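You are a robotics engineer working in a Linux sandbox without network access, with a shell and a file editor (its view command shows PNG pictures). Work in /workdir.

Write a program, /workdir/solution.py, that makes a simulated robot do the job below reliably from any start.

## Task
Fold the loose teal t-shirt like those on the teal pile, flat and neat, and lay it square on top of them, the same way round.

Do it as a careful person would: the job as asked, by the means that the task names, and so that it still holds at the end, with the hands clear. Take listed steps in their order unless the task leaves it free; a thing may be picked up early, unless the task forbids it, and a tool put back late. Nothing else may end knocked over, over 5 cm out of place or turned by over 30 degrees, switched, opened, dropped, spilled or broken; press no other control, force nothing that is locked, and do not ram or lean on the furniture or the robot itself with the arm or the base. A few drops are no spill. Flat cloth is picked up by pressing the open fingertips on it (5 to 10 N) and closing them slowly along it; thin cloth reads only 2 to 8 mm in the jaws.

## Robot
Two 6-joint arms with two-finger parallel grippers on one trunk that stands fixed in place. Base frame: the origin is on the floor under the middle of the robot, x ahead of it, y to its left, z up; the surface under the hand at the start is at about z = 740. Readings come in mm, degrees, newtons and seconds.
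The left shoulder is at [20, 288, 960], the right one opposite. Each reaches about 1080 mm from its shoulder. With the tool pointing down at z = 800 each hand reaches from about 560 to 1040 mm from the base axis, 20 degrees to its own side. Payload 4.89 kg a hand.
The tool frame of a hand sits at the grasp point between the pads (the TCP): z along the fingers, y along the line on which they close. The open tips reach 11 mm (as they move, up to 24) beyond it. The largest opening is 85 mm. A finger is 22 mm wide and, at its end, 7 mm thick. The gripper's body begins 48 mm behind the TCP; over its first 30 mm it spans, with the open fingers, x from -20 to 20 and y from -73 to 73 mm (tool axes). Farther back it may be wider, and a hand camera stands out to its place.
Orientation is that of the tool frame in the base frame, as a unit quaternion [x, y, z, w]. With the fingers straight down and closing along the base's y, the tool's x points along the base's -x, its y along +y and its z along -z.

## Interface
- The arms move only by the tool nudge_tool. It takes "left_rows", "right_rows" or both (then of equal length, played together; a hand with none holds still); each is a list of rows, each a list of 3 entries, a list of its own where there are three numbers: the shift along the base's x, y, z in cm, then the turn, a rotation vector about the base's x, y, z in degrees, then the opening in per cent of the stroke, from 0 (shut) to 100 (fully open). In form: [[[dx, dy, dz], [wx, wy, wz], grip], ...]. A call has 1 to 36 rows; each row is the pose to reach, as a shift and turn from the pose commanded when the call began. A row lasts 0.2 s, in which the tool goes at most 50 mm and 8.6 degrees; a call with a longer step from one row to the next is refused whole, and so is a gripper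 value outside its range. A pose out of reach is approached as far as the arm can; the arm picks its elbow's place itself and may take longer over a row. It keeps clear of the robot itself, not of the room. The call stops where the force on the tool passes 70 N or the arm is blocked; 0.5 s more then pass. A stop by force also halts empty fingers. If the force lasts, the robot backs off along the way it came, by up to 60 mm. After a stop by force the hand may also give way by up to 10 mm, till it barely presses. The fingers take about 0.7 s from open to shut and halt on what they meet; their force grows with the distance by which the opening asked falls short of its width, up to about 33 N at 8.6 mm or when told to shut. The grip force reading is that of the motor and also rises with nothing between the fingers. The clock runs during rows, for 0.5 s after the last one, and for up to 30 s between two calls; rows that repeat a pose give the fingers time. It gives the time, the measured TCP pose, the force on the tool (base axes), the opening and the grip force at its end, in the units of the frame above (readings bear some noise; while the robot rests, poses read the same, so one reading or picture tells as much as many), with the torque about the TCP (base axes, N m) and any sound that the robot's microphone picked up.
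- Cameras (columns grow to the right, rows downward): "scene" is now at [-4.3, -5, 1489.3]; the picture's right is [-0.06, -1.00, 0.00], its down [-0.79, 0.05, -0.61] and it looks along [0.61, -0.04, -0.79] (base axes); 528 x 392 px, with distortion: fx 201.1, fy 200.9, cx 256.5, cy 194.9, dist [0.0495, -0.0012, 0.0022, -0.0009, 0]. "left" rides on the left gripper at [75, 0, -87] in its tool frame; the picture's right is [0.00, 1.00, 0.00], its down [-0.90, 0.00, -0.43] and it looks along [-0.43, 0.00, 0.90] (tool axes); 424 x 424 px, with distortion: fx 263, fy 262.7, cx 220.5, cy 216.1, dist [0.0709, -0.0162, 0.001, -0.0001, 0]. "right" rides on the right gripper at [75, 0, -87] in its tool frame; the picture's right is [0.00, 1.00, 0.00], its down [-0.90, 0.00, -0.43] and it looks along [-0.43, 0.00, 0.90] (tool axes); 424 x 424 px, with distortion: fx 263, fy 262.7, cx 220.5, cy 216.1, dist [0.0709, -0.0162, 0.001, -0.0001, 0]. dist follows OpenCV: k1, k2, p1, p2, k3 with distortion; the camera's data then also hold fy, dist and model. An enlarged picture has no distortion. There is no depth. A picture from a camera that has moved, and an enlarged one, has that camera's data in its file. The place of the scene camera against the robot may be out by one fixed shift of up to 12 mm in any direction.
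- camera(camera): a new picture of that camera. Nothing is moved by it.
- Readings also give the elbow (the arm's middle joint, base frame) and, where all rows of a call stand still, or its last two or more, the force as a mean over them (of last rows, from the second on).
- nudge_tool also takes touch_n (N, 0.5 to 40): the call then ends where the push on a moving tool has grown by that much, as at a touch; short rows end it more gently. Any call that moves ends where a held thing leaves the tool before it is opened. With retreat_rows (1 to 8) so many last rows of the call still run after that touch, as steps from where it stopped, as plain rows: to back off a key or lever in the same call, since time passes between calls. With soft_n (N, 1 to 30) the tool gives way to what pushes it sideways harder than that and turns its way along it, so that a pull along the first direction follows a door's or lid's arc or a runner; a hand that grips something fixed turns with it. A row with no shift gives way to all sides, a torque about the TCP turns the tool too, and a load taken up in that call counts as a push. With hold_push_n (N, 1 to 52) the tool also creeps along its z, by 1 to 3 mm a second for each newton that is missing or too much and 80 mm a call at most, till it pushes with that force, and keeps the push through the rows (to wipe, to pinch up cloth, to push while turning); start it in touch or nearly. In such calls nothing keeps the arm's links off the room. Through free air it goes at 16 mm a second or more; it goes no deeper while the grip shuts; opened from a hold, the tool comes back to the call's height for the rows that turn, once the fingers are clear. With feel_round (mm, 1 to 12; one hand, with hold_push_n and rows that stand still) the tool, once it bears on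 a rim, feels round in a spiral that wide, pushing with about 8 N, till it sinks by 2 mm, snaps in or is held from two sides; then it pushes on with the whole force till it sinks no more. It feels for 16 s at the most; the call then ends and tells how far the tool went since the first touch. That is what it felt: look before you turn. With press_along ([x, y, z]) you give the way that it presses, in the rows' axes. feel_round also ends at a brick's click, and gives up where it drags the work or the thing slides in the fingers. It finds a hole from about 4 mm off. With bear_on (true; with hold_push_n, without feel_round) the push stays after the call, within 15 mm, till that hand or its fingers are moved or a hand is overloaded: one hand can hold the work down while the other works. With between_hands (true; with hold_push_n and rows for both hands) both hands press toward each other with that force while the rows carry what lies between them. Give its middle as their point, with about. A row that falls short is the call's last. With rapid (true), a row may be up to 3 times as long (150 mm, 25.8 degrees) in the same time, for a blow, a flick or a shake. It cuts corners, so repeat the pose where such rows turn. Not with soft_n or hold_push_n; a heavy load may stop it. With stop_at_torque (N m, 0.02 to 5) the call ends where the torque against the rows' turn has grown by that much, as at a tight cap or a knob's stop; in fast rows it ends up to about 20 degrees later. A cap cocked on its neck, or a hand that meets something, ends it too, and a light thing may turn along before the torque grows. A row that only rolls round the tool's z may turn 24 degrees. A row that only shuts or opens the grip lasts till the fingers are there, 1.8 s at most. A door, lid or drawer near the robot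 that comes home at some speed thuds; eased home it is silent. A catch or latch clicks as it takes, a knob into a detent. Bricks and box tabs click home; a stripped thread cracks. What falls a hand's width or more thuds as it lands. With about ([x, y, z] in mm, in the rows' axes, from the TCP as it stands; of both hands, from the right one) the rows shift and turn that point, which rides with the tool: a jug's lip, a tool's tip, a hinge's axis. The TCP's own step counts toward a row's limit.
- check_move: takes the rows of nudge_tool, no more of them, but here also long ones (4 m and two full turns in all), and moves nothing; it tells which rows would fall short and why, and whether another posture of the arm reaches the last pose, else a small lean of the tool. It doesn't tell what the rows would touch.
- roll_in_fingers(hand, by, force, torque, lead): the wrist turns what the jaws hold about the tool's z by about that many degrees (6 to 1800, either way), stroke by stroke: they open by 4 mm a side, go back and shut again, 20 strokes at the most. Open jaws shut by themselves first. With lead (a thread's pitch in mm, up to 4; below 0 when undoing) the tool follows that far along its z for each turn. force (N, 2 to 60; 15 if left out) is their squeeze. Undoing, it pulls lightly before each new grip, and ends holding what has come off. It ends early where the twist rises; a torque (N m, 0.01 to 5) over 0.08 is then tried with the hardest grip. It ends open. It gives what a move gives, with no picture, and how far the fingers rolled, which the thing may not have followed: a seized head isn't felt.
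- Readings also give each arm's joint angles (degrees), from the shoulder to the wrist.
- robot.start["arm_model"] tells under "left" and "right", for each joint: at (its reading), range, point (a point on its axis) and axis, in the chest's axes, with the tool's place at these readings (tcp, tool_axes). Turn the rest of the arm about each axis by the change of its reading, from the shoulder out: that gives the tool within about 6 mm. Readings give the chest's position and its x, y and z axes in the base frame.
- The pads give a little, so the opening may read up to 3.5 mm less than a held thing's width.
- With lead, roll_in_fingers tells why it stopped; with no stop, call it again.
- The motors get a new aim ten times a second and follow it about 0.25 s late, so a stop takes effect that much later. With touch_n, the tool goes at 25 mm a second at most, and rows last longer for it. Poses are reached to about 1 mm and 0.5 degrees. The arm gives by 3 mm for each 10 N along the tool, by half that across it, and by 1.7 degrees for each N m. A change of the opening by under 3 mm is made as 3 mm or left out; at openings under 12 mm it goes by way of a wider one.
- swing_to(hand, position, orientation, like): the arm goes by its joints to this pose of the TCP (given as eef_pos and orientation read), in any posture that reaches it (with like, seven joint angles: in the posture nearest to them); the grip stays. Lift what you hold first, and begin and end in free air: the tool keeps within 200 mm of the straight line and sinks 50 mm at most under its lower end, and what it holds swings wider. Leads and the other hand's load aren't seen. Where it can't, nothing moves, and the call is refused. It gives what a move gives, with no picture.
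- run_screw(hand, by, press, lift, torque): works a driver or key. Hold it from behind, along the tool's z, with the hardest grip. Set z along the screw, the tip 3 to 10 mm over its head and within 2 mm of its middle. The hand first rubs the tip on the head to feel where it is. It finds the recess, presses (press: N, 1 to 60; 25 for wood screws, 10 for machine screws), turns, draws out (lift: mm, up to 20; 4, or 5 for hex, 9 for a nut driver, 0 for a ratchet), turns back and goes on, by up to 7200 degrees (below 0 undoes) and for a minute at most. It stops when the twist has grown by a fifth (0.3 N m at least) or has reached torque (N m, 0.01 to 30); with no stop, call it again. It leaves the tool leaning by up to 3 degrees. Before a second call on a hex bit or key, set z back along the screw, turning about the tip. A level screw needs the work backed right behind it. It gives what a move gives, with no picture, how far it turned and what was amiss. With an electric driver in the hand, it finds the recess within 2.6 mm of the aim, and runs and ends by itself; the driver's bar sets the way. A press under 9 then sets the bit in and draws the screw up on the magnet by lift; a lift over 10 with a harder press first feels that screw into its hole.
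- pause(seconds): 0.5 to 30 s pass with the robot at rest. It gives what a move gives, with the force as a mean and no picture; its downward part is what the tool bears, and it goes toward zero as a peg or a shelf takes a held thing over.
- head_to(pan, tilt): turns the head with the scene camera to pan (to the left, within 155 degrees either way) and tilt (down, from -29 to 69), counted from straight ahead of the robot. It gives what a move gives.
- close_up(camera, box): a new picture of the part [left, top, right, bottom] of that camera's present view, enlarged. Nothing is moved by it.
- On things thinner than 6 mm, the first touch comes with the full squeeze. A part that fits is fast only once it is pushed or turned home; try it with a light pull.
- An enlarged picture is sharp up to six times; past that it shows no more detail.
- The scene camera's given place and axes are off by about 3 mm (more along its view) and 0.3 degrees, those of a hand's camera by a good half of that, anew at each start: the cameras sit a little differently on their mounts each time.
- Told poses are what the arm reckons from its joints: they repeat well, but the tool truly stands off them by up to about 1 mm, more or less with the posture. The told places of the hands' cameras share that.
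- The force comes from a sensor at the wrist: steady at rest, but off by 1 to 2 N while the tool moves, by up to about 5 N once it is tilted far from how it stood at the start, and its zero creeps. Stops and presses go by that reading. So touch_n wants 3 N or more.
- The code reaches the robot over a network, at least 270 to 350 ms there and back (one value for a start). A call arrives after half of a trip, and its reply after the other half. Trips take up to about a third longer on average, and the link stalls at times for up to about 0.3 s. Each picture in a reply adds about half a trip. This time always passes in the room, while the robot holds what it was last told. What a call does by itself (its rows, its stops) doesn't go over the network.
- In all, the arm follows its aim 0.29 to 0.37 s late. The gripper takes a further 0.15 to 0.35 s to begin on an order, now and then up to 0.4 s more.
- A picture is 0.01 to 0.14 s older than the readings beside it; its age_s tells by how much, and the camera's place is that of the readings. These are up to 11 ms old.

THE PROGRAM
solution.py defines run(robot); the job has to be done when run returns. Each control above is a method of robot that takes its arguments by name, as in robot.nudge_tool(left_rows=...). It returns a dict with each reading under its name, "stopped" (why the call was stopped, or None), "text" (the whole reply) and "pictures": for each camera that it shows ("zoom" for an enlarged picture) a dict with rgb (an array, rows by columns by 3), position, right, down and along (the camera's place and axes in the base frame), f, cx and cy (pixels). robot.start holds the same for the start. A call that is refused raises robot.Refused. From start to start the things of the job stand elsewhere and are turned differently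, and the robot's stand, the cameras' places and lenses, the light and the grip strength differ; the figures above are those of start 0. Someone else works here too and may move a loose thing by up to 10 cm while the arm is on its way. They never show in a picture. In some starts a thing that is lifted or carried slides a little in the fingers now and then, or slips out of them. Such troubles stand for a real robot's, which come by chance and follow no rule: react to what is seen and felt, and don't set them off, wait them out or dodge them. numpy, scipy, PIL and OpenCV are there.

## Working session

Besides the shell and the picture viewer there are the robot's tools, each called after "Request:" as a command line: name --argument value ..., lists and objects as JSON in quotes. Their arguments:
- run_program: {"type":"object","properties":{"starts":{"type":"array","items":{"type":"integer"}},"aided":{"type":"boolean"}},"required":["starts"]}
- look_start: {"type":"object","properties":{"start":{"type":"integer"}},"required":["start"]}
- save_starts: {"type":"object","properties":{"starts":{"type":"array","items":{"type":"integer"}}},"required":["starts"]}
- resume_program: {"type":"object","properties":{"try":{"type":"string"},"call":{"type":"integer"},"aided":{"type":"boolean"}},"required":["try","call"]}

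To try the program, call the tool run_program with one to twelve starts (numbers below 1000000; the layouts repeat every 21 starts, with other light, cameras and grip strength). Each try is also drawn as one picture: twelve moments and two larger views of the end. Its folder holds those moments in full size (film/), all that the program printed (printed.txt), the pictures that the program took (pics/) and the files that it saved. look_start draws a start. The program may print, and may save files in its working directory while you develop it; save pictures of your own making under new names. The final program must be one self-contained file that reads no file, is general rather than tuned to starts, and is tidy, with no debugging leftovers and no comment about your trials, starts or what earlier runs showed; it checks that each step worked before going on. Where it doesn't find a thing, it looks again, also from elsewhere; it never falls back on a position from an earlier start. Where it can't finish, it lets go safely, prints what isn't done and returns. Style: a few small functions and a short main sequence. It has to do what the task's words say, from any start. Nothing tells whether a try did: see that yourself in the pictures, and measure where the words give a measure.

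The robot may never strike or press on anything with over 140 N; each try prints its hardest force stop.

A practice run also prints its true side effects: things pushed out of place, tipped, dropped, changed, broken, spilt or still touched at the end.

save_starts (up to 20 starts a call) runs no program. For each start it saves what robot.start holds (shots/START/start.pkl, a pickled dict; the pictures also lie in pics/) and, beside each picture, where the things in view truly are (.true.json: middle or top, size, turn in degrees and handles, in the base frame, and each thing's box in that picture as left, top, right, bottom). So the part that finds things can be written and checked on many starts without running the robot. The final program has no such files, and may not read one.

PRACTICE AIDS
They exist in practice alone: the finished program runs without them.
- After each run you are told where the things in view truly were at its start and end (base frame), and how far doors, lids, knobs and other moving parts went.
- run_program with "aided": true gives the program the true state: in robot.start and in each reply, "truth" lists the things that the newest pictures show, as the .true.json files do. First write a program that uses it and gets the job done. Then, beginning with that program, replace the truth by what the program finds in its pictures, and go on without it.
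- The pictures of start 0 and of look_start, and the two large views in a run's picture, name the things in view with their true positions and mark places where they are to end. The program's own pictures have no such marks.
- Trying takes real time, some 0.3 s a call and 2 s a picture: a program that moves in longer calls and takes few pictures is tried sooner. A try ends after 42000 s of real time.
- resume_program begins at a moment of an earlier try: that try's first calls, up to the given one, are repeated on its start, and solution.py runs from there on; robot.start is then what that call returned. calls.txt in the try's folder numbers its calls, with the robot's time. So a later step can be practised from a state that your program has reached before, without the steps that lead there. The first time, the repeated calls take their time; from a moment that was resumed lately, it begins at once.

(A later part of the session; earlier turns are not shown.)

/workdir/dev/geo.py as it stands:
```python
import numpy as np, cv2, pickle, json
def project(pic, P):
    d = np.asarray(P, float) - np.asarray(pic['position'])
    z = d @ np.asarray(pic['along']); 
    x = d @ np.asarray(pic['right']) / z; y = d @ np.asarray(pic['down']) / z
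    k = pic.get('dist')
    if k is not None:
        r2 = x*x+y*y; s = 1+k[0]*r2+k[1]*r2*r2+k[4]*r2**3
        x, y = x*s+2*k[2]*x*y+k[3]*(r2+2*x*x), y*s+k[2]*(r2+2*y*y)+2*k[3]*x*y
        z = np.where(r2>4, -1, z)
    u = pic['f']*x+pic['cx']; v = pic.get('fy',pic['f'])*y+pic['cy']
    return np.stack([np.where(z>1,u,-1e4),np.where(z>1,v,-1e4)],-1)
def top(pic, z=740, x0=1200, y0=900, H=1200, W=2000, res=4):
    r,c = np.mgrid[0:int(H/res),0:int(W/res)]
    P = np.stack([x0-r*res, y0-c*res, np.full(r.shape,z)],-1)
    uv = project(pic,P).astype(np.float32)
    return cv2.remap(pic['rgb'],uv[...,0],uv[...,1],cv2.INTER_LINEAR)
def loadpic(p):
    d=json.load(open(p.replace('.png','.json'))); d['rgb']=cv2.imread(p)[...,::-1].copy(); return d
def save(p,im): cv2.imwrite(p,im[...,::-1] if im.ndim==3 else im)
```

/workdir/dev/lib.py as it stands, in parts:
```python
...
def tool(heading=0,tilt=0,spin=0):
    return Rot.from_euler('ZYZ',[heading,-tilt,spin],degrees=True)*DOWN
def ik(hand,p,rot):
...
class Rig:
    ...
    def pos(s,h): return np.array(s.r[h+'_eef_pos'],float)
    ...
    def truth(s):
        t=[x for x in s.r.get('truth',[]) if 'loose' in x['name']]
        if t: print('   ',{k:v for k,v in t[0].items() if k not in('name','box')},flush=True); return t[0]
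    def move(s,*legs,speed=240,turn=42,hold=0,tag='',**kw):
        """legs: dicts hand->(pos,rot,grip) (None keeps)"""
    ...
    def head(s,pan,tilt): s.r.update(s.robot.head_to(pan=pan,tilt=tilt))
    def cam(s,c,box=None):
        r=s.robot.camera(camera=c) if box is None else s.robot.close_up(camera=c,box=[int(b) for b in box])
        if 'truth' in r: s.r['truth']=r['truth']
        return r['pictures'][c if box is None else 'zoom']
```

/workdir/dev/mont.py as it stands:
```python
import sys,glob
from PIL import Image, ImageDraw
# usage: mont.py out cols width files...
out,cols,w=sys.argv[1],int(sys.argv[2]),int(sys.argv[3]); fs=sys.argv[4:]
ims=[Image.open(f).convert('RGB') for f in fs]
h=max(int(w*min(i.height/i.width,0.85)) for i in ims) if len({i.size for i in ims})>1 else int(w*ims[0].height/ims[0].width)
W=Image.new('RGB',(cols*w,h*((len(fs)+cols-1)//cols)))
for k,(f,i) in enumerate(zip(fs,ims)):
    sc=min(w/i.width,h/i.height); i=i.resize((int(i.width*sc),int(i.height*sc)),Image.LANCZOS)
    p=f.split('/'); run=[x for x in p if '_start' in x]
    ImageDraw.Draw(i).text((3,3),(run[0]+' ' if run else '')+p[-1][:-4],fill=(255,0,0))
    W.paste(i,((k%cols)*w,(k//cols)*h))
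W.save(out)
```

Request:
run_program --starts '[0]' --aided true

```text
start 0: the program ran to its end; ended at 26 s after 15 calls; force stops 0; side effects: gig tee is still touched; picture: runs/003_start0/film.png
truly, at the start (base frame, mm): loose teal t-shirt middle [519.0, -47.0, 781.0], its own corners (two of the hem, then the upper outer ends) [[406.0, 40.0, 742.0], [526.0, -30.0, 741.0], [412.0, -90.0, 743.0], [481.0, 51.0, 741.0]], the middle of its top edge [648.0, -103.0, 749.0], 13% lying open; folded teal t-shirt middle [542.0, -496.0, 769.0], turned -72.0 degrees; folded teal t-shirt middle [553.0, -488.0, 749.0], turned -75.0 degrees
truly, at the end (base frame, mm): loose teal t-shirt middle [559.0, 66.0, 1312.0], its own corners (two of the hem, then the upper outer ends) [[546.0, 71.0, 1723.0], [574.0, 122.0, 1306.0], [621.0, 1.0, 989.0], [578.0, 135.0, 1227.0]], the middle of its top edge [565.0, 94.0, 1066.0], 7% lying open; folded teal t-shirt middle [542.0, -496.0, 769.0], turned -72.0 degrees; folded teal t-shirt middle [553.0, -488.0, 749.0], turned -75.0 degrees
 l:[520, 79, 1739] w2.3 F[-1.9, 0.3, -2.8] r:[450, -450, 1100] w85.1 F[0.3, 0.9, 0.3]
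    {'centre': [559.0, 68.0, 1312.0], 'corners': [[449.0, 25.0, 1261.0], [612.0, -17.0, 997.0], [637.0, 121.0, 1221.0], [528.0, 143.0, 1292.0]], 'top_z': 1752.0, 'own_corners': [[546.0, 71.0, 1723.0], [572.0, 124.0, 1306.0], [625.0, 8.0, 988.0], [576.0, 138.0, 1227.0]], 'lies_open': 0.07, 'neck': [564.0, 97.0, 1066.0]}
[443s/22] pause stop=None l:[520, 80, 1739] w2.3 F[-2.2, 0.2, -2.9] r:[450, -450, 1100] w85.1 F[0.5, 0.6, 0.2]
    {'centre': [559.0, 66.0, 1312.0], 'corners': [[447.0, 28.0, 1261.0], [607.0, -22.0, 997.0], [638.0, 117.0, 1221.0], [530.0, 142.0, 1292.0]], 'top_z': 1752.0, 'own_corners': [[546.0, 71.0, 1723.0], [574.0, 122.0, 1306.0], [621.0, 2.0, 989.0], [578.0, 135.0, 1227.0]], 'lies_open': 0.07, 'neck': [565.0, 94.0, 1066.0]}
[466s/24] pause stop=None l:[520, 80, 1739] w2.3 F[-2.3, 0.7, -2.5] r:[450, -450, 1100] w85.1 F[0.5, 0.5, 0.5]
    {'centre': [559.0, 66.0, 1312.0], 'corners': [[446.0, 29.0, 1261.0], [605.0, -24.0, 997.0], [638.0, 116.0, 1221.0], [531.0, 142.0, 1292.0]], 'top_z': 1752.0, 'own_corners': [[546.0, 71.0, 1723.0], [574.0, 122.0, 1306.0], [620.0, 0.0, 989.0], [578.0, 135.0, 1227.0]], 'lies_open': 0.07, 'neck': [565.0, 94.0, 1066.0]}
[492s/25] pause stop=None l:[520, 80, 1739] w2.3 F[-2.2, 0.3, -2.8] r:[450, -450, 1100] w85.1 F[0.4, 0.4, 0.6]
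    {'centre': [559.0, 66.0, 1312.0], 'corners': [[446.0, 28.0, 1261.0], [606.0, -23.0, 997.0], [638.0, 117.0, 1221.0], [530.0, 142.0, 1292.0]], 'top_z': 1752.0, 'own_corners': [[546.0, 71.0, 1723.0], [574.0, 122.0, 1306.0], [621.0, 1.0, 989.0], [578.0, 135.0, 1227.0]], 'lies_open': 0.07, 'neck': [565.0, 94.0, 1066.0]}
clock: 25.2
left_eef_pos: [520.2, 79.6, 1739.4]
left_orientation: [0.124, 0.71, -0.119, 0.683]
left_force: [-2.2, 0.3, -2.8]
left_mean force: [-2.13, 0.39, -2.76]
left_torque: [-0.04, 0.02, 0.18]
left_gripper_width: 2.3
left_finger_force: 20.0
left_joint angles: [25.4, 3.8, 0.0, 43.7, 135.2, 95.6, 0.1]
left_elbow: [82.1, 402.0, 1384.1]
right_eef_pos: [449.7, -450.2, 1099.6]
right_orientation: [0.0, 1.0, 0.0, 0.0]
right_force: [0.4, 0.4, 0.6]
right_mean force: [0.33, 0.55, 0.48]
right_torque: [-0.05, 0.07, 0.0]
right_gripper_width: 85.1
right_finger_force: 0.1
right_joint angles: [-24.5, -17.0, 0.0, 110.6, 93.6, 89.9, -24.6]
right_elbow: [-49.9, -362.0, 1366.0]
chest position: [-0.1, -0.1, 960.1]
chest axes: [[1.0, 0.0, 0.0], [0.0, 1.0, 0.0], [0.0, 0.0, 1.0]]
head pan, tilt: [4.9, 24.9]
```

```bash
cd /workdir/runs/003_start0; grep -E '^\[|!' printed.txt; python3 ../../dev/mont.py /tmp/a.png 3 500 pics/00[1-9]*.png pics/01*.png; top -bn1 | head -12
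```

```text
[7s/2] above stop=None l:[420, 34, 800] w60.1 F[0.2, -0.1, 0.2] r:[450, -450, 1100] w85.1 F[0.9, -0.1, 0.5]
   ! ["stopped in row 2 (left hand): the force on the tool changed by as much as was asked; the commanded pose now lies on the row's line, as far along as the tool got"]
[57s/6] touch stop=stopped in row 2 (left hand): the force on the tool changed by as much as was asked; the commanded pose now lies on the row's line, as far along as the tool got l:[421, 35, 764] w60.1 F[0.2, 0.8, 2.5] r:[450, -450, 1100] w85.1 F[0.9, -0.1, 0.7]
[201s/11] close stop=None l:[420, 35, 769] w2.3 F[-0.7, 0.8, 5.8] r:[450, -450, 1100] w85.1 F[0.7, 0.0, 0.4]
[268s/14] lift stop=None l:[449, 60, 998] w2.3 F[0.3, 0.0, -0.5] r:[450, -450, 1100] w85.1 F[0.9, 0.1, 0.9]
[374s/19] lift stop=None l:[520, 79, 1739] w2.3 F[-1.9, 0.3, -2.8] r:[450, -450, 1100] w85.1 F[0.3, 0.9, 0.3]
[443s/22] pause stop=None l:[520, 80, 1739] w2.3 F[-2.2, 0.2, -2.9] r:[450, -450, 1100] w85.1 F[0.5, 0.6, 0.2]
[466s/24] pause stop=None l:[520, 80, 1739] w2.3 F[-2.3, 0.7, -2.5] r:[450, -450, 1100] w85.1 F[0.5, 0.5, 0.5]
[492s/25] pause stop=None l:[520, 80, 1739] w2.3 F[-2.2, 0.3, -2.8] r:[450, -450, 1100] w85.1 F[0.4, 0.4, 0.6]
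top - 08:48:05 up 40 min,  0 users,  load average: 0.24, 0.11, 0.04
Tasks: 80 total, 1 running, 79 sleep, 0 d-sleep, 0 stopped, 0 zombie
%Cpu(s):  2.4 us,  0.0 sy,  0.0 ni, 95.2 id,  0.0 wa,  0.0 hi,  0.0 si,  2.4 st 
MiB Mem :   3984.7 total,   3766.4 free,    267.7 used,    144.3 buff/cache     
MiB Swap:      0.0 total,      0.0 free,      0.0 used.   3717.1 avail Mem 

  PID USER      PR  NI    VIRT    RES    SHR S  %CPU  %MEM     TIME+ COMMAND
 1068 root      20   0       0      0      0 I   4.9   0.0   0:00.10 kworker/1+
    1 root      10 -10   64912  12676   9968 S   0.0   0.3   0:07.56 process_a+
    2 root      20   0       0      0      0 S   0.0   0.0   0:00.00 kthreadd
    3 root      20   0       0      0      0 S   0.0   0.0   0:00.00 pool_work+
    4 root       0 -20       0      0      0 I   0.0   0.0   0:00.00 kworker/R+
```

View /tmp/a.png

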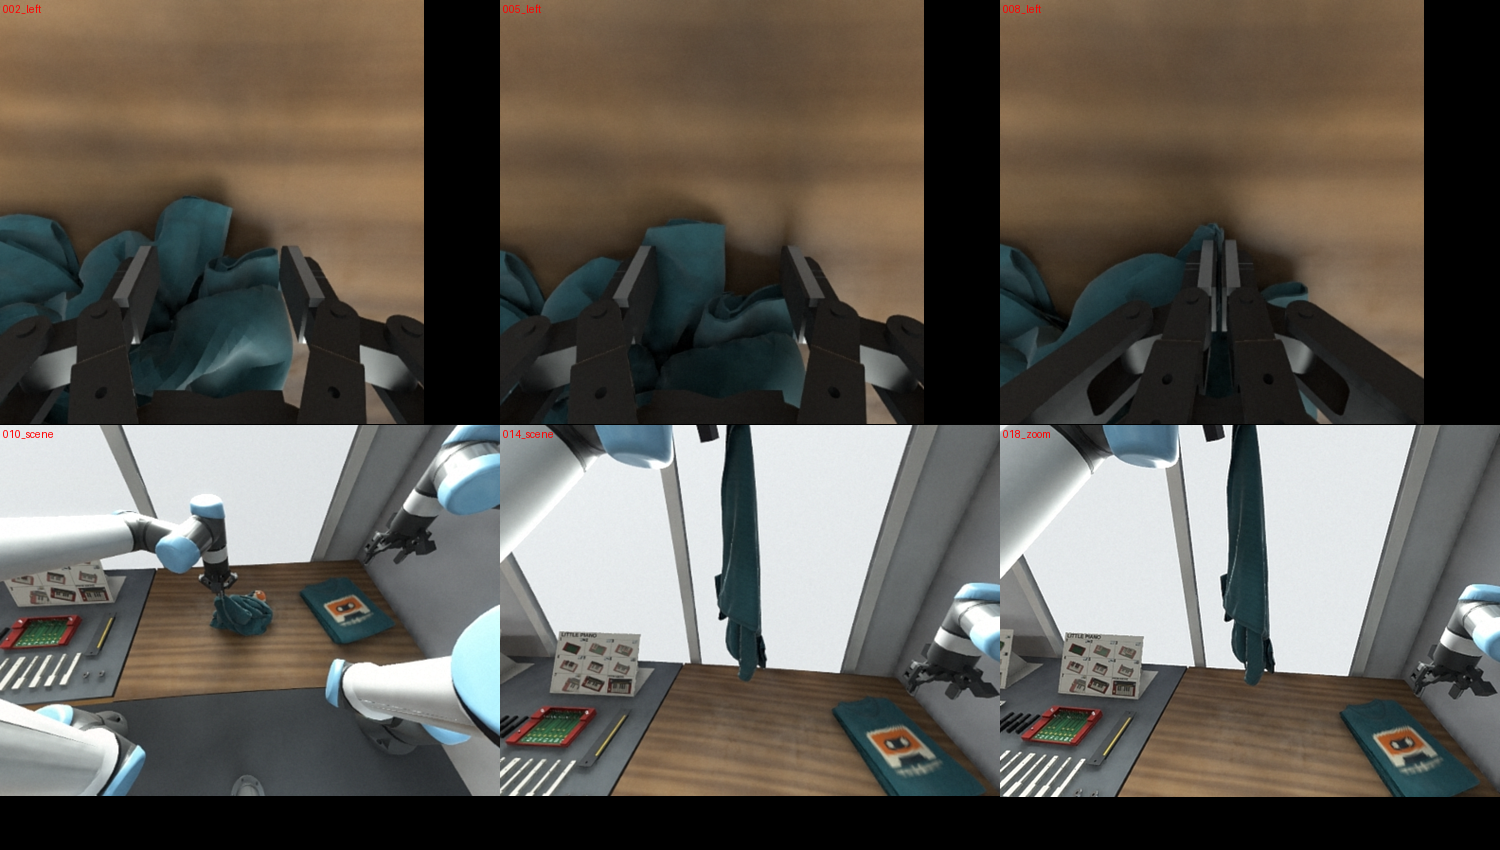

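```bash
cd /workdir
cat > solution.py <<'E'
import sys,os; sys.path.insert(0,'/workdir/dev')
from lib import *
L,R='left','right'
def airgrab(g,h,p,heading):
    r=tool(heading,85); z=r.apply([0,0,1]); p=np.array(p,float)
    g.move({h:(p-z*170,r,100)},tag='pre'); g.cam(h); g.cam('scene')
    return r,z
def close_at(g,h,p,z):
    g.move({h:(np.array(p)+z*8,),'speed':160},{h:(None,None,0)},tag='grab'); g.cam(h)
def lay(g,d,top,drop):
    yc=90
    g.move({L:([760,yc+d/2,top],tool(-35,50)),R:([760,yc-d/2,top],tool(35,50))},hold=4,tag='stretch')
    g.cam('scene'); g.truth()
    g.move({L:([800,yc+d/2,750+drop],tool(-35,40)),R:([800,yc-d/2,750+drop],tool(35,40))},
           {L:([330,yc+d/2,800],tool(-35,0)),R:([330,yc-d/2,800],tool(35,0))},tag='lay')
    g.head(5,55); g.cam('scene',[100,80,420,320]); g.truth()
def run(robot):
    v=int(os.getcwd().split('start')[-1])//21
    g=Rig(robot)
    first={1:[412,38,790],2:[412,38,790],3:[630,-95,830],4:[520,-47,890]}[v]
    rot=tool(0,0,0)
    g.move({L:(first[:2]+[930],rot,60 if v<3 else 100),R:([450,-350,1050],tool(50,60),100)},{L:(first,)},tag='above'); g.cam(L)
    z={1:765,2:765,3:775,4:850}[v]
    g.move({L:(first[:2]+[z],),'speed':100},{L:(None,None,0)},tag='close'); g.cam(L)
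    top={1:1650,2:1740,3:1600,4:1600}[v]
    g.move({L:(first[:2]+[1000],)},{L:([520,80,1300],tool(-20,40))},{L:([520,80,top],tool(-20,85))},tag='lift')
    g.head(5,18); t=g.truth()
    pick=lambda t: np.array(t['own_corners'][1] if v==1 else min(t['own_corners'],key=lambda c:c[2]))+[0,0,18]
    r,zz=airgrab(g,R,pick(t),50)
    t=g.truth(); close_at(g,R,pick(t),zz)
    d=np.linalg.norm(g.pos(L)-g.pos(R)); print('d',d)
    lay(g,d-15,1500 if v==1 else 1400,700 if v==1 else 520)
E
```

```text
(no output)
```

Request:
run_program --starts '[21,42,63,84]' --aided true

```text
start 21: the program ran to its end; ended at 33 s after 16 calls; force stops 0; side effects: gig tee is still touched; picture: runs/004_start21/film.png
truly, at the start (base frame, mm): loose teal t-shirt middle [519.0, -47.0, 781.0], its own corners (two of the hem, then the upper outer ends) [[406.0, 40.0, 742.0], [526.0, -30.0, 741.0], [412.0, -90.0, 743.0], [481.0, 51.0, 741.0]], the middle of its top edge [648.0, -103.0, 749.0], 13% lying open; folded teal t-shirt middle [542.0, -496.0, 769.0], turned -72.0 degrees; folded teal t-shirt middle [553.0, -488.0, 749.0], turned -75.0 degrees
truly, at the end (base frame, mm): loose teal t-shirt middle [776.0, -85.0, 1384.0], its own corners (two of the hem, then the upper outer ends) [[810.0, 296.0, 1421.0], [801.0, -114.0, 1436.0], [683.0, -217.0, 1157.0], [779.0, -142.0, 1353.0]], the middle of its top edge [712.0, -164.0, 1222.0], 13% lying open
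[16s/3] above stop=None l:[411, 38, 790] w50.8 F[0.3, -0.1, 0.2] r:[450, -351, 1050] w85.0 F[-0.6, 0.8, -0.1]
[106s/7] close stop=None l:[414, 37, 768] w2.1 F[0.2, 0.5, 7.6] r:[450, -351, 1050] w85.0 F[-0.4, 0.8, -0.1]
[237s/12] lift stop=None l:[518, 80, 1646] w2.1 F[1.3, 1.7, -2.6] r:[450, -351, 1050] w85.0 F[-0.7, 0.8, 0.1]
    {'centre': [557.0, 62.0, 1198.0], 'corners': [[457.0, 93.0, 1161.0], [542.0, -39.0, 939.0], [668.0, 27.0, 1060.0], [611.0, 133.0, 1131.0]], 'top_z': 1662.0, 'own_corners': [[545.0, 72.0, 1634.0], [598.0, 93.0, 1200.0], [579.0, -20.0, 868.0], [603.0, 111.0, 1115.0]], 'lies_open': 0.07, 'neck': [536.0, 63.0, 951.0]}
[329s/17] pre stop=None l:[518, 81, 1647] w2.1 F[1.3, 1.1, -1.9] r:[488, -37, 1233] w85.0 F[-1.0, 0.9, 0.2]
    {'centre': [554.0, 64.0, 1198.0], 'corners': [[454.0, 94.0, 1162.0], [539.0, -34.0, 939.0], [667.0, 34.0, 1059.0], [601.0, 138.0, 1131.0]], 'top_z': 1662.0, 'own_corners': [[545.0, 72.0, 1634.0], [593.0, 97.0, 1200.0], [576.0, -15.0, 867.0], [595.0, 116.0, 1115.0]], 'lies_open': 0.07, 'neck': [533.0, 66.0, 951.0]}
[529s/24] grab stop=None l:[518, 80, 1647] w2.1 F[1.4, 1.5, -2.4] r:[599, 103, 1217] w10.1 F[-0.8, 0.8, 0.9]
d 437.3821555573569
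[701s/28] stretch stop=None l:[760, 301, 1500] w2.1 F[0.3, -0.5, -0.7] r:[760, -121, 1500] w10.1 F[0.0, 1.9, -1.0]
    {'centre': [748.0, -83.0, 1423.0], 'corners': [[656.0, -222.0, 1201.0], [725.0, -215.0, 1301.0], [788.0, 284.0, 1491.0], [767.0, 297.0, 1480.0]], 'top_z': 1550.0, 'own_corners': [[774.0, 293.0, 1474.0], [774.0, -112.0, 1476.0], [655.0, -212.0, 1188.0], [756.0, -134.0, 1389.0]], 'lies_open': 0.13, 'neck': [683.0, -160.0, 1256.0]}
   ! ['right hand out of reach, approached as far as the arm can: row 2 (row 2: joint 3 at its end (1 is at the shoulder); short by 16.0 mm and 3.0 degrees)']
[797s/31] lay stop=None l:[799, 301, 1451] w2.1 F[-0.1, -1.0, -0.1] r:[788, -121, 1462] w10.1 F[-0.4, 1.5, -1.0]
    {'centre': [776.0, -84.0, 1384.0], 'corners': [[679.0, -223.0, 1170.0], [744.0, -227.0, 1270.0], [825.0, 285.0, 1436.0], [804.0, 300.0, 1429.0]], 'top_z': 1512.0, 'own_corners': [[810.0, 296.0, 1421.0], [801.0, -114.0, 1436.0], [677.0, -212.0, 1157.0], [779.0, -141.0, 1353.0]], 'lies_open': 0.13, 'neck': [709.0, -160.0, 1222.0]}

start 42: the program ran to its end; ended at 37 s after 16 calls; force stops 0; side effects: gig tee is still touched; picture: runs/004_start42/film.png
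truly, at the start (base frame, mm): loose teal t-shirt middle [519.0, -47.0, 781.0], its own corners (two of the hem, then the upper outer ends) [[406.0, 40.0, 742.0], [526.0, -30.0, 741.0], [412.0, -90.0, 743.0], [481.0, 51.0, 741.0]], the middle of its top edge [648.0, -103.0, 749.0], 13% lying open; folded teal t-shirt middle [542.0, -496.0, 769.0], turned -72.0 degrees; folded teal t-shirt middle [553.0, -488.0, 749.0], turned -75.0 degrees
truly, at the end (base frame, mm): loose teal t-shirt middle [507.0, 66.0, 750.0], its own corners (two of the hem, then the upper outer ends) [[323.0, 473.0, 771.0], [572.0, 125.0, 742.0], [317.0, -297.0, 778.0], [816.0, 198.0, 742.0]], the middle of its top edge [666.0, -146.0, 742.0], 67% lying open; grey key cover middle [465.0, 600.0, 747.0], turned 0.0 degrees; folded teal t-shirt middle [553.0, -488.0, 749.0], turned -75.0 degrees; folded teal t-shirt middle [542.0, -496.0, 769.0], turned -72.0 degrees; red piano case middle [481.0, 832.0, 766.0], turned -90.0 degrees
[16s/3] above stop=None l:[411, 38, 790] w50.8 F[-0.4, 0.1, -0.1] r:[450, -350, 1050] w85.2 F[-0.5, -3.1, -4.9]
[114s/7] close stop=None l:[413, 38, 768] w2.0 F[-0.8, 0.4, 6.4] r:[450, -350, 1049] w85.2 F[-0.4, -3.0, -4.6]
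[268s/13] lift stop=None l:[520, 80, 1737] w2.0 F[-2.1, -0.4, -2.3] r:[450, -350, 1049] w85.2 F[-1.3, -3.6, -5.0]
    {'centre': [550.0, 70.0, 1288.0], 'corners': [[465.0, 78.0, 1278.0], [611.0, -5.0, 969.0], [634.0, 83.0, 1119.0], [515.0, 168.0, 1217.0]], 'top_z': 1753.0, 'own_corners': [[546.0, 72.0, 1725.0], [471.0, 73.0, 1288.0], [625.0, 19.0, 959.0], [500.0, 148.0, 1204.0]], 'lies_open': 0.06, 'neck': [618.0, 79.0, 1044.0]}
[385s/18] pre stop=None l:[519, 80, 1737] w2.0 F[-2.3, -0.3, -2.1] r:[516, -112, 992] w85.2 F[-2.5, -3.9, -4.9]
    {'centre': [551.0, 70.0, 1289.0], 'corners': [[466.0, 72.0, 1278.0], [617.0, -3.0, 970.0], [635.0, 86.0, 1119.0], [509.0, 165.0, 1217.0]], 'top_z': 1753.0, 'own_corners': [[545.0, 71.0, 1725.0], [472.0, 68.0, 1288.0], [630.0, 22.0, 960.0], [496.0, 144.0, 1204.0]], 'lies_open': 0.06, 'neck': [620.0, 81.0, 1045.0]}
[507s/24] grab stop=None l:[519, 80, 1737] w2.0 F[-2.9, 0.3, -2.0] r:[636, 29, 977] w2.4 F[-2.5, -4.5, -5.4]
d 770.1946961645478
[601s/29] stretch stop=None l:[760, 468, 1400] w2.0 F[-1.3, -0.8, -2.1] r:[760, -288, 1399] w2.4 F[-0.8, -1.9, -5.6]
    {'centre': [778.0, 61.0, 1209.0], 'corners': [[767.0, 463.0, 1381.0], [749.0, -297.0, 1386.0], [787.0, -274.0, 1367.0], [783.0, 453.0, 1392.0]], 'top_z': 1420.0, 'own_corners': [[774.0, 459.0, 1375.0], [760.0, 125.0, 1052.0], [766.0, -284.0, 1372.0], [782.0, 200.0, 919.0]], 'lies_open': 0.16, 'neck': [781.0, -145.0, 1059.0]}
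[709s/34] lay stop=None l:[330, 467, 801] w2.0 F[0.1, -0.6, -0.3] r:[330, -288, 801] w2.4 F[1.3, 0.0, 0.3]
    {'centre': [507.0, 66.0, 750.0], 'corners': [[318.0, 476.0, 773.0], [314.0, -300.0, 803.0], [735.0, -106.0, 744.0], [818.0, 223.0, 742.0]], 'top_z': 818.0, 'own_corners': [[323.0, 473.0, 771.0], [572.0, 125.0, 742.0], [317.0, -297.0, 778.0], [816.0, 198.0, 742.0]], 'lies_open': 0.67, 'neck': [666.0, -146.0, 742.0]}

start 63: the program ran to its end; ended at 39 s after 16 calls; force stops 0; side effects: gig tee is still touched; picture: runs/004_start63/film.png
truly, at the start (base frame, mm): loose teal t-shirt middle [519.0, -47.0, 781.0], its own corners (two of the hem, then the upper outer ends) [[406.0, 40.0, 742.0], [526.0, -30.0, 741.0], [412.0, -90.0, 743.0], [481.0, 50.0, 741.0]], the middle of its top edge [648.0, -103.0, 749.0], 13% lying open; folded teal t-shirt middle [542.0, -496.0, 769.0], turned -72.0 degrees; folded teal t-shirt middle [553.0, -489.0, 749.0], turned -75.0 degrees
truly, at the end (base frame, mm): loose teal t-shirt middle [362.0, 173.0, 764.0], its own corners (two of the hem, then the upper outer ends) [[333.0, -191.0, 762.0], [333.0, -188.0, 820.0], [515.0, 285.0, 752.0], [501.0, 253.0, 741.0]], the middle of its top edge [347.0, 352.0, 776.0], 27% lying open; folded teal t-shirt middle [542.0, -496.0, 769.0], turned -72.0 degrees
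[9s/3] above stop=None l:[630, -94, 830] w85.0 F[0.1, -0.1, 0.1] r:[450, -350, 1050] w85.0 F[1.4, -0.6, -1.7]
[193s/11] close stop=None l:[630, -95, 776] w7.0 F[0.0, -0.1, 1.3] r:[450, -350, 1050] w85.0 F[1.3, -0.3, -1.6]
[369s/16] lift stop=None l:[520, 80, 1600] w6.6 F[0.5, -1.0, -3.0] r:[450, -350, 1050] w85.0 F[0.8, -0.2, -1.5]
    {'centre': [517.0, 77.0, 1335.0], 'corners': [[448.0, 138.0, 1048.0], [455.0, -10.0, 1326.0], [626.0, 53.0, 1404.0], [568.0, 152.0, 1315.0]], 'top_z': 1617.0, 'own_corners': [[529.0, 119.0, 1007.0], [532.0, 52.0, 1024.0], [574.0, 32.0, 1298.0], [616.0, 98.0, 1280.0]], 'lies_open': 0.07, 'neck': [579.0, 39.0, 1594.0]}
   ! ["right hand out of reach, approached as far as the arm can: row 4 (row 4: the arm would meet the robot's body; short by 13.0 mm and 1.0 degrees)"]
[477s/20] pre stop=None l:[520, 79, 1600] w6.6 F[1.1, -1.4, -3.3] r:[436, -194, 1045] w85.0 F[1.0, -0.4, -1.1]
    {'centre': [516.0, 78.0, 1335.0], 'corners': [[442.0, 137.0, 1048.0], [459.0, -11.0, 1325.0], [624.0, 54.0, 1403.0], [564.0, 156.0, 1315.0]], 'top_z': 1617.0, 'own_corners': [[524.0, 122.0, 1007.0], [534.0, 57.0, 1024.0], [577.0, 36.0, 1298.0], [615.0, 102.0, 1280.0]], 'lies_open': 0.08, 'neck': [580.0, 39.0, 1594.0]}
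[642s/27] grab stop=None l:[520, 79, 1600] w6.6 F[0.9, -1.1, -2.9] r:[529, 128, 1024] w2.3 F[0.9, -1.0, -0.9]
d 577.3150699574711
[798s/32] stretch stop=None l:[760, 371, 1400] w6.6 F[0.5, -2.6, -0.9] r:[760, -191, 1400] w2.3 F[0.3, 1.7, -1.4]
    {'centre': [756.0, 161.0, 1313.0], 'corners': [[730.0, 386.0, 1411.0], [750.0, -197.0, 1415.0], [795.0, -181.0, 1375.0], [789.0, 376.0, 1295.0]], 'top_z': 1431.0, 'own_corners': [[787.0, -174.0, 1378.0], [750.0, -197.0, 1415.0], [785.0, 257.0, 1136.0], [750.0, 246.0, 1099.0]], 'lies_open': 0.13, 'neck': [804.0, 331.0, 1356.0]}
[928s/36] lay stop=None l:[330, 371, 800] w6.6 F[0.7, -1.3, 0.8] r:[329, -191, 800] w2.3 F[0.8, 1.0, 0.5]
    {'centre': [362.0, 173.0, 764.0], 'corners': [[307.0, 409.0, 759.0], [322.0, -197.0, 780.0], [459.0, -96.0, 756.0], [454.0, 370.0, 756.0]], 'top_z': 833.0, 'own_corners': [[333.0, -191.0, 762.0], [333.0, -188.0, 820.0], [515.0, 285.0, 752.0], [501.0, 253.0, 741.0]], 'lies_open': 0.27, 'neck': [347.0, 352.0, 776.0]}

start 84: the program ran to its end; ended at 35 s after 16 calls; force stops 0; side effects: gig tee is still touched; picture: runs/004_start84/film.png
truly, at the start (base frame, mm): loose teal t-shirt middle [519.0, -47.0, 781.0], its own corners (two of the hem, then the upper outer ends) [[406.0, 40.0, 742.0], [526.0, -30.0, 741.0], [412.0, -90.0, 743.0], [481.0, 51.0, 741.0]], the middle of its top edge [648.0, -103.0, 749.0], 13% lying open; folded teal t-shirt middle [542.0, -496.0, 769.0], turned -72.0 degrees; folded teal t-shirt middle [553.0, -488.0, 749.0], turned -75.0 degrees
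truly, at the end (base frame, mm): loose teal t-shirt middle [440.0, 177.0, 759.0], its own corners (two of the hem, then the upper outer ends) [[540.0, 228.0, 750.0], [456.0, 243.0, 778.0], [696.0, 211.0, 758.0], [311.0, -152.0, 797.0]], the middle of its top edge [622.0, 39.0, 742.0], 42% lying open; grey key cover middle [465.0, 600.0, 747.0], turned 0.0 degrees; white piano key middle [312.0, 650.0, 746.0], turned -89.0 degrees; white piano key middle [312.0, 700.0, 746.0], turned -89.0 degrees; folded teal t-shirt middle [553.0, -488.0, 749.0], turned -75.0 degrees; folded teal t-shirt middle [542.0, -496.0, 769.0], turned -72.0 degrees; white piano key middle [312.0, 750.0, 746.0], turned -88.0 degrees
[13s/3] above stop=None l:[520, -48, 890] w85.3 F[-0.7, -0.5, 1.0] r:[450, -351, 1050] w85.3 F[-2.5, -2.0, 0.2]
[145s/8] close stop=None l:[520, -47, 850] w6.0 F[-0.4, 0.1, 1.0] r:[450, -351, 1050] w85.3 F[-2.7, -2.0, 0.0]
[325s/13] lift stop=None l:[520, 80, 1601] w5.7 F[0.0, -0.6, -0.5] r:[450, -350, 1050] w85.3 F[-2.0, -2.3, 0.3]
    {'centre': [566.0, 75.0, 1386.0], 'corners': [[513.0, 135.0, 1135.0], [527.0, -17.0, 1479.0], [649.0, -8.0, 1216.0], [629.0, 189.0, 1157.0]], 'top_z': 1636.0, 'own_corners': [[512.0, 20.0, 1276.0], [589.0, 86.0, 1434.0], [565.0, 82.0, 1257.0], [530.0, 133.0, 1113.0]], 'lies_open': 0.08, 'neck': [640.0, -14.0, 1218.0]}
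[487s/18] pre stop=None l:[520, 80, 1600] w5.7 F[0.1, -0.3, -1.4] r:[421, 3, 1145] w85.3 F[-3.4, -3.0, 0.5]
    {'centre': [566.0, 74.0, 1386.0], 'corners': [[511.0, 131.0, 1134.0], [526.0, -18.0, 1479.0], [651.0, -9.0, 1217.0], [627.0, 186.0, 1156.0]], 'top_z': 1636.0, 'own_corners': [[512.0, 18.0, 1277.0], [589.0, 85.0, 1434.0], [565.0, 79.0, 1257.0], [528.0, 129.0, 1113.0]], 'lies_open': 0.08, 'neck': [643.0, -15.0, 1219.0]}
[621s/23] grab stop=None l:[520, 80, 1600] w5.7 F[0.3, -0.4, -0.6] r:[534, 134, 1131] w2.3 F[-3.4, -2.9, 0.5]
d 472.6814889542428
[772s/28] stretch stop=None l:[760, 319, 1400] w5.7 F[0.2, -2.6, 0.6] r:[759, -138, 1399] w2.3 F[-2.1, -0.9, -0.1]
    {'centre': [791.0, 161.0, 1280.0], 'corners': [[728.0, -154.0, 1396.0], [794.0, -125.0, 1375.0], [871.0, 273.0, 1032.0], [742.0, 333.0, 1390.0]], 'top_z': 1432.0, 'own_corners': [[837.0, 207.0, 1195.0], [805.0, 210.0, 1251.0], [842.0, 193.0, 1041.0], [749.0, -145.0, 1379.0]], 'lies_open': 0.13, 'neck': [804.0, 30.0, 1101.0]}
[938s/32] lay stop=None l:[330, 318, 800] w5.7 F[0.5, -0.7, 1.3] r:[330, -139, 800] w2.3 F[-0.2, 0.6, -0.6]
    {'centre': [440.0, 177.0, 759.0], 'corners': [[301.0, 340.0, 792.0], [307.0, -152.0, 810.0], [585.0, -27.0, 742.0], [715.0, 299.0, 750.0]], 'top_z': 835.0, 'own_corners': [[540.0, 228.0, 750.0], [456.0, 243.0, 778.0], [696.0, 211.0, 758.0], [311.0, -152.0, 797.0]], 'lies_open': 0.42, 'neck': [622.0, 39.0, 742.0]}
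```

```bash
cd /workdir/runs; ls 004_start21/pics/*.png; python3 ../dev/mont.py /tmp/a.png 5 400 $(for s in 21 42 63 84; do ls 004_start$s/pics/*.png | tail -5; done)
```

```text
004_start21/pics/000_left.png
004_start21/pics/000_right.png
004_start21/pics/000_scene.png
004_start21/pics/002_left.png
004_start21/pics/005_left.png
004_start21/pics/010_right.png
004_start21/pics/011_scene.png
004_start21/pics/014_right.png
004_start21/pics/016_scene.png
004_start21/pics/019_zoom.png
```

View /tmp/a.png

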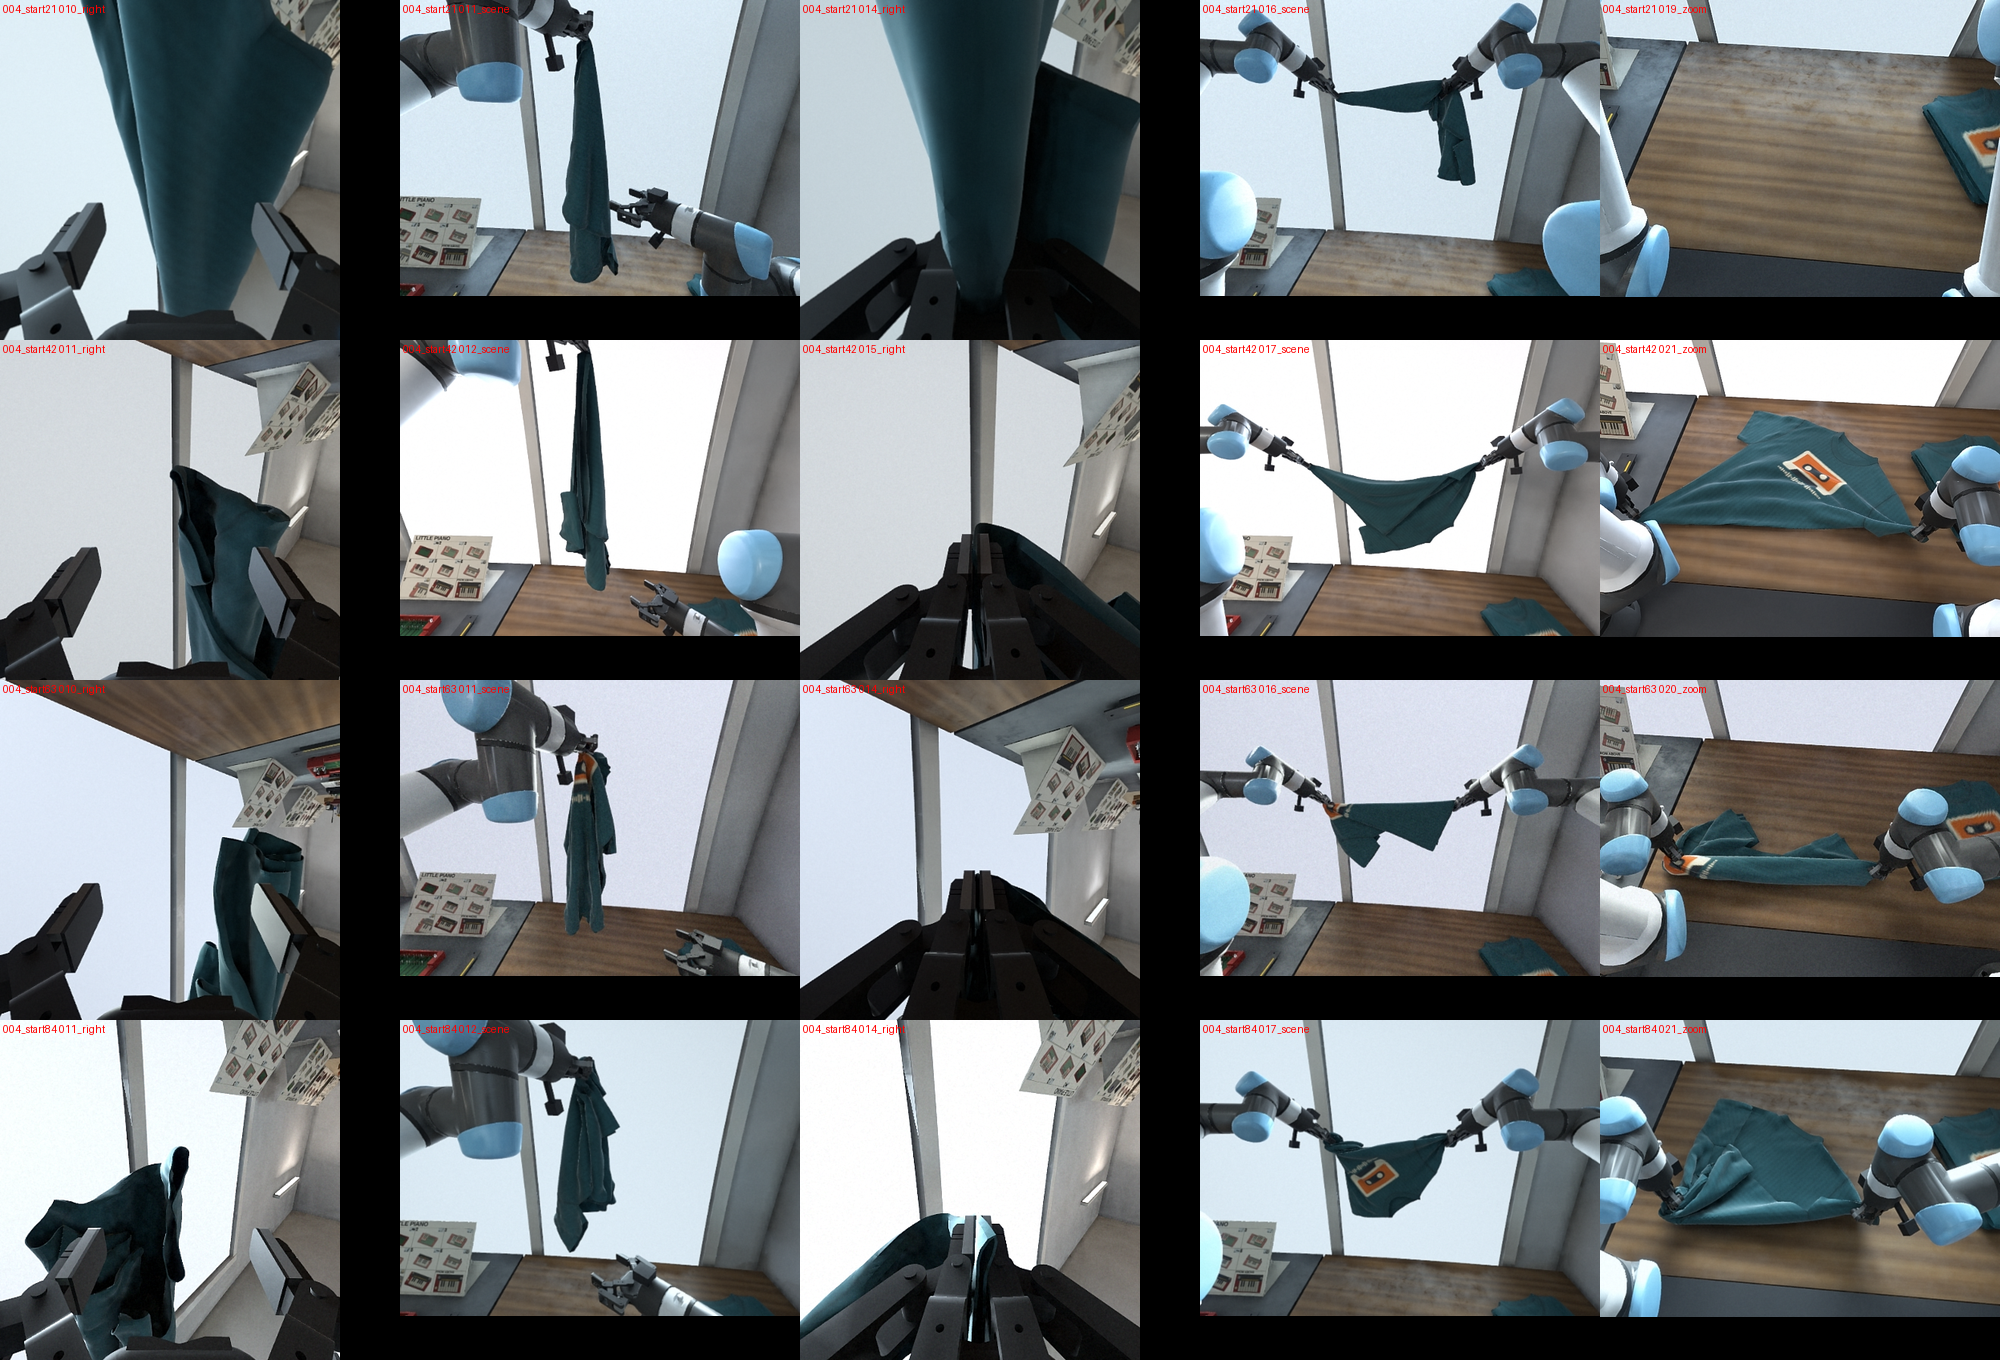

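```bash
cd /workdir
cd dev && python3 - <<'E'
from geo import *
import glob
p=loadpic('../runs/004_start42/pics/021_zoom.png')
im=top(p,z=743,x0=950,y0=550,H=750,W=1000,res=1)
for x,y in [(323,473),(572,125),(317,-297),(816,198),(666,-146)]: cv2.circle(im,(550-y,950-x),4,(255,0,0),-1)
fs=['../shots/%d/pics/000_scene.png'%s for s in (1,7,8,13)]+['../runs/004_start42/pics/017_scene.png','../runs/004_start84/pics/011_right.png','../shots/0/pics/000_right.png','../shots/18/pics/000_left.png']
out=[]
for f in fs:
    a=cv2.GaussianBlur(cv2.imread(f)[...,::-1].astype(np.float32),(0,0),0.8)+4
    gr=np.log(a[...,1]/a[...,0]); bg=np.log(a[...,2]/a[...,1])
    s=gr-0.8*np.abs(bg-0.03)
    v=cv2.applyColorMap(np.clip(s*400+60,0,255).astype(np.uint8),cv2.COLORMAP_JET)[...,::-1]
    out.append(cv2.resize(v,(400,300)))
o=np.vstack([np.hstack(out[:4]),np.hstack(out[4:])])
save('/tmp/a.png',np.vstack([np.pad(im,((0,0),(0,600),(0,0))),o]))
E
```

```text
(no output)
```

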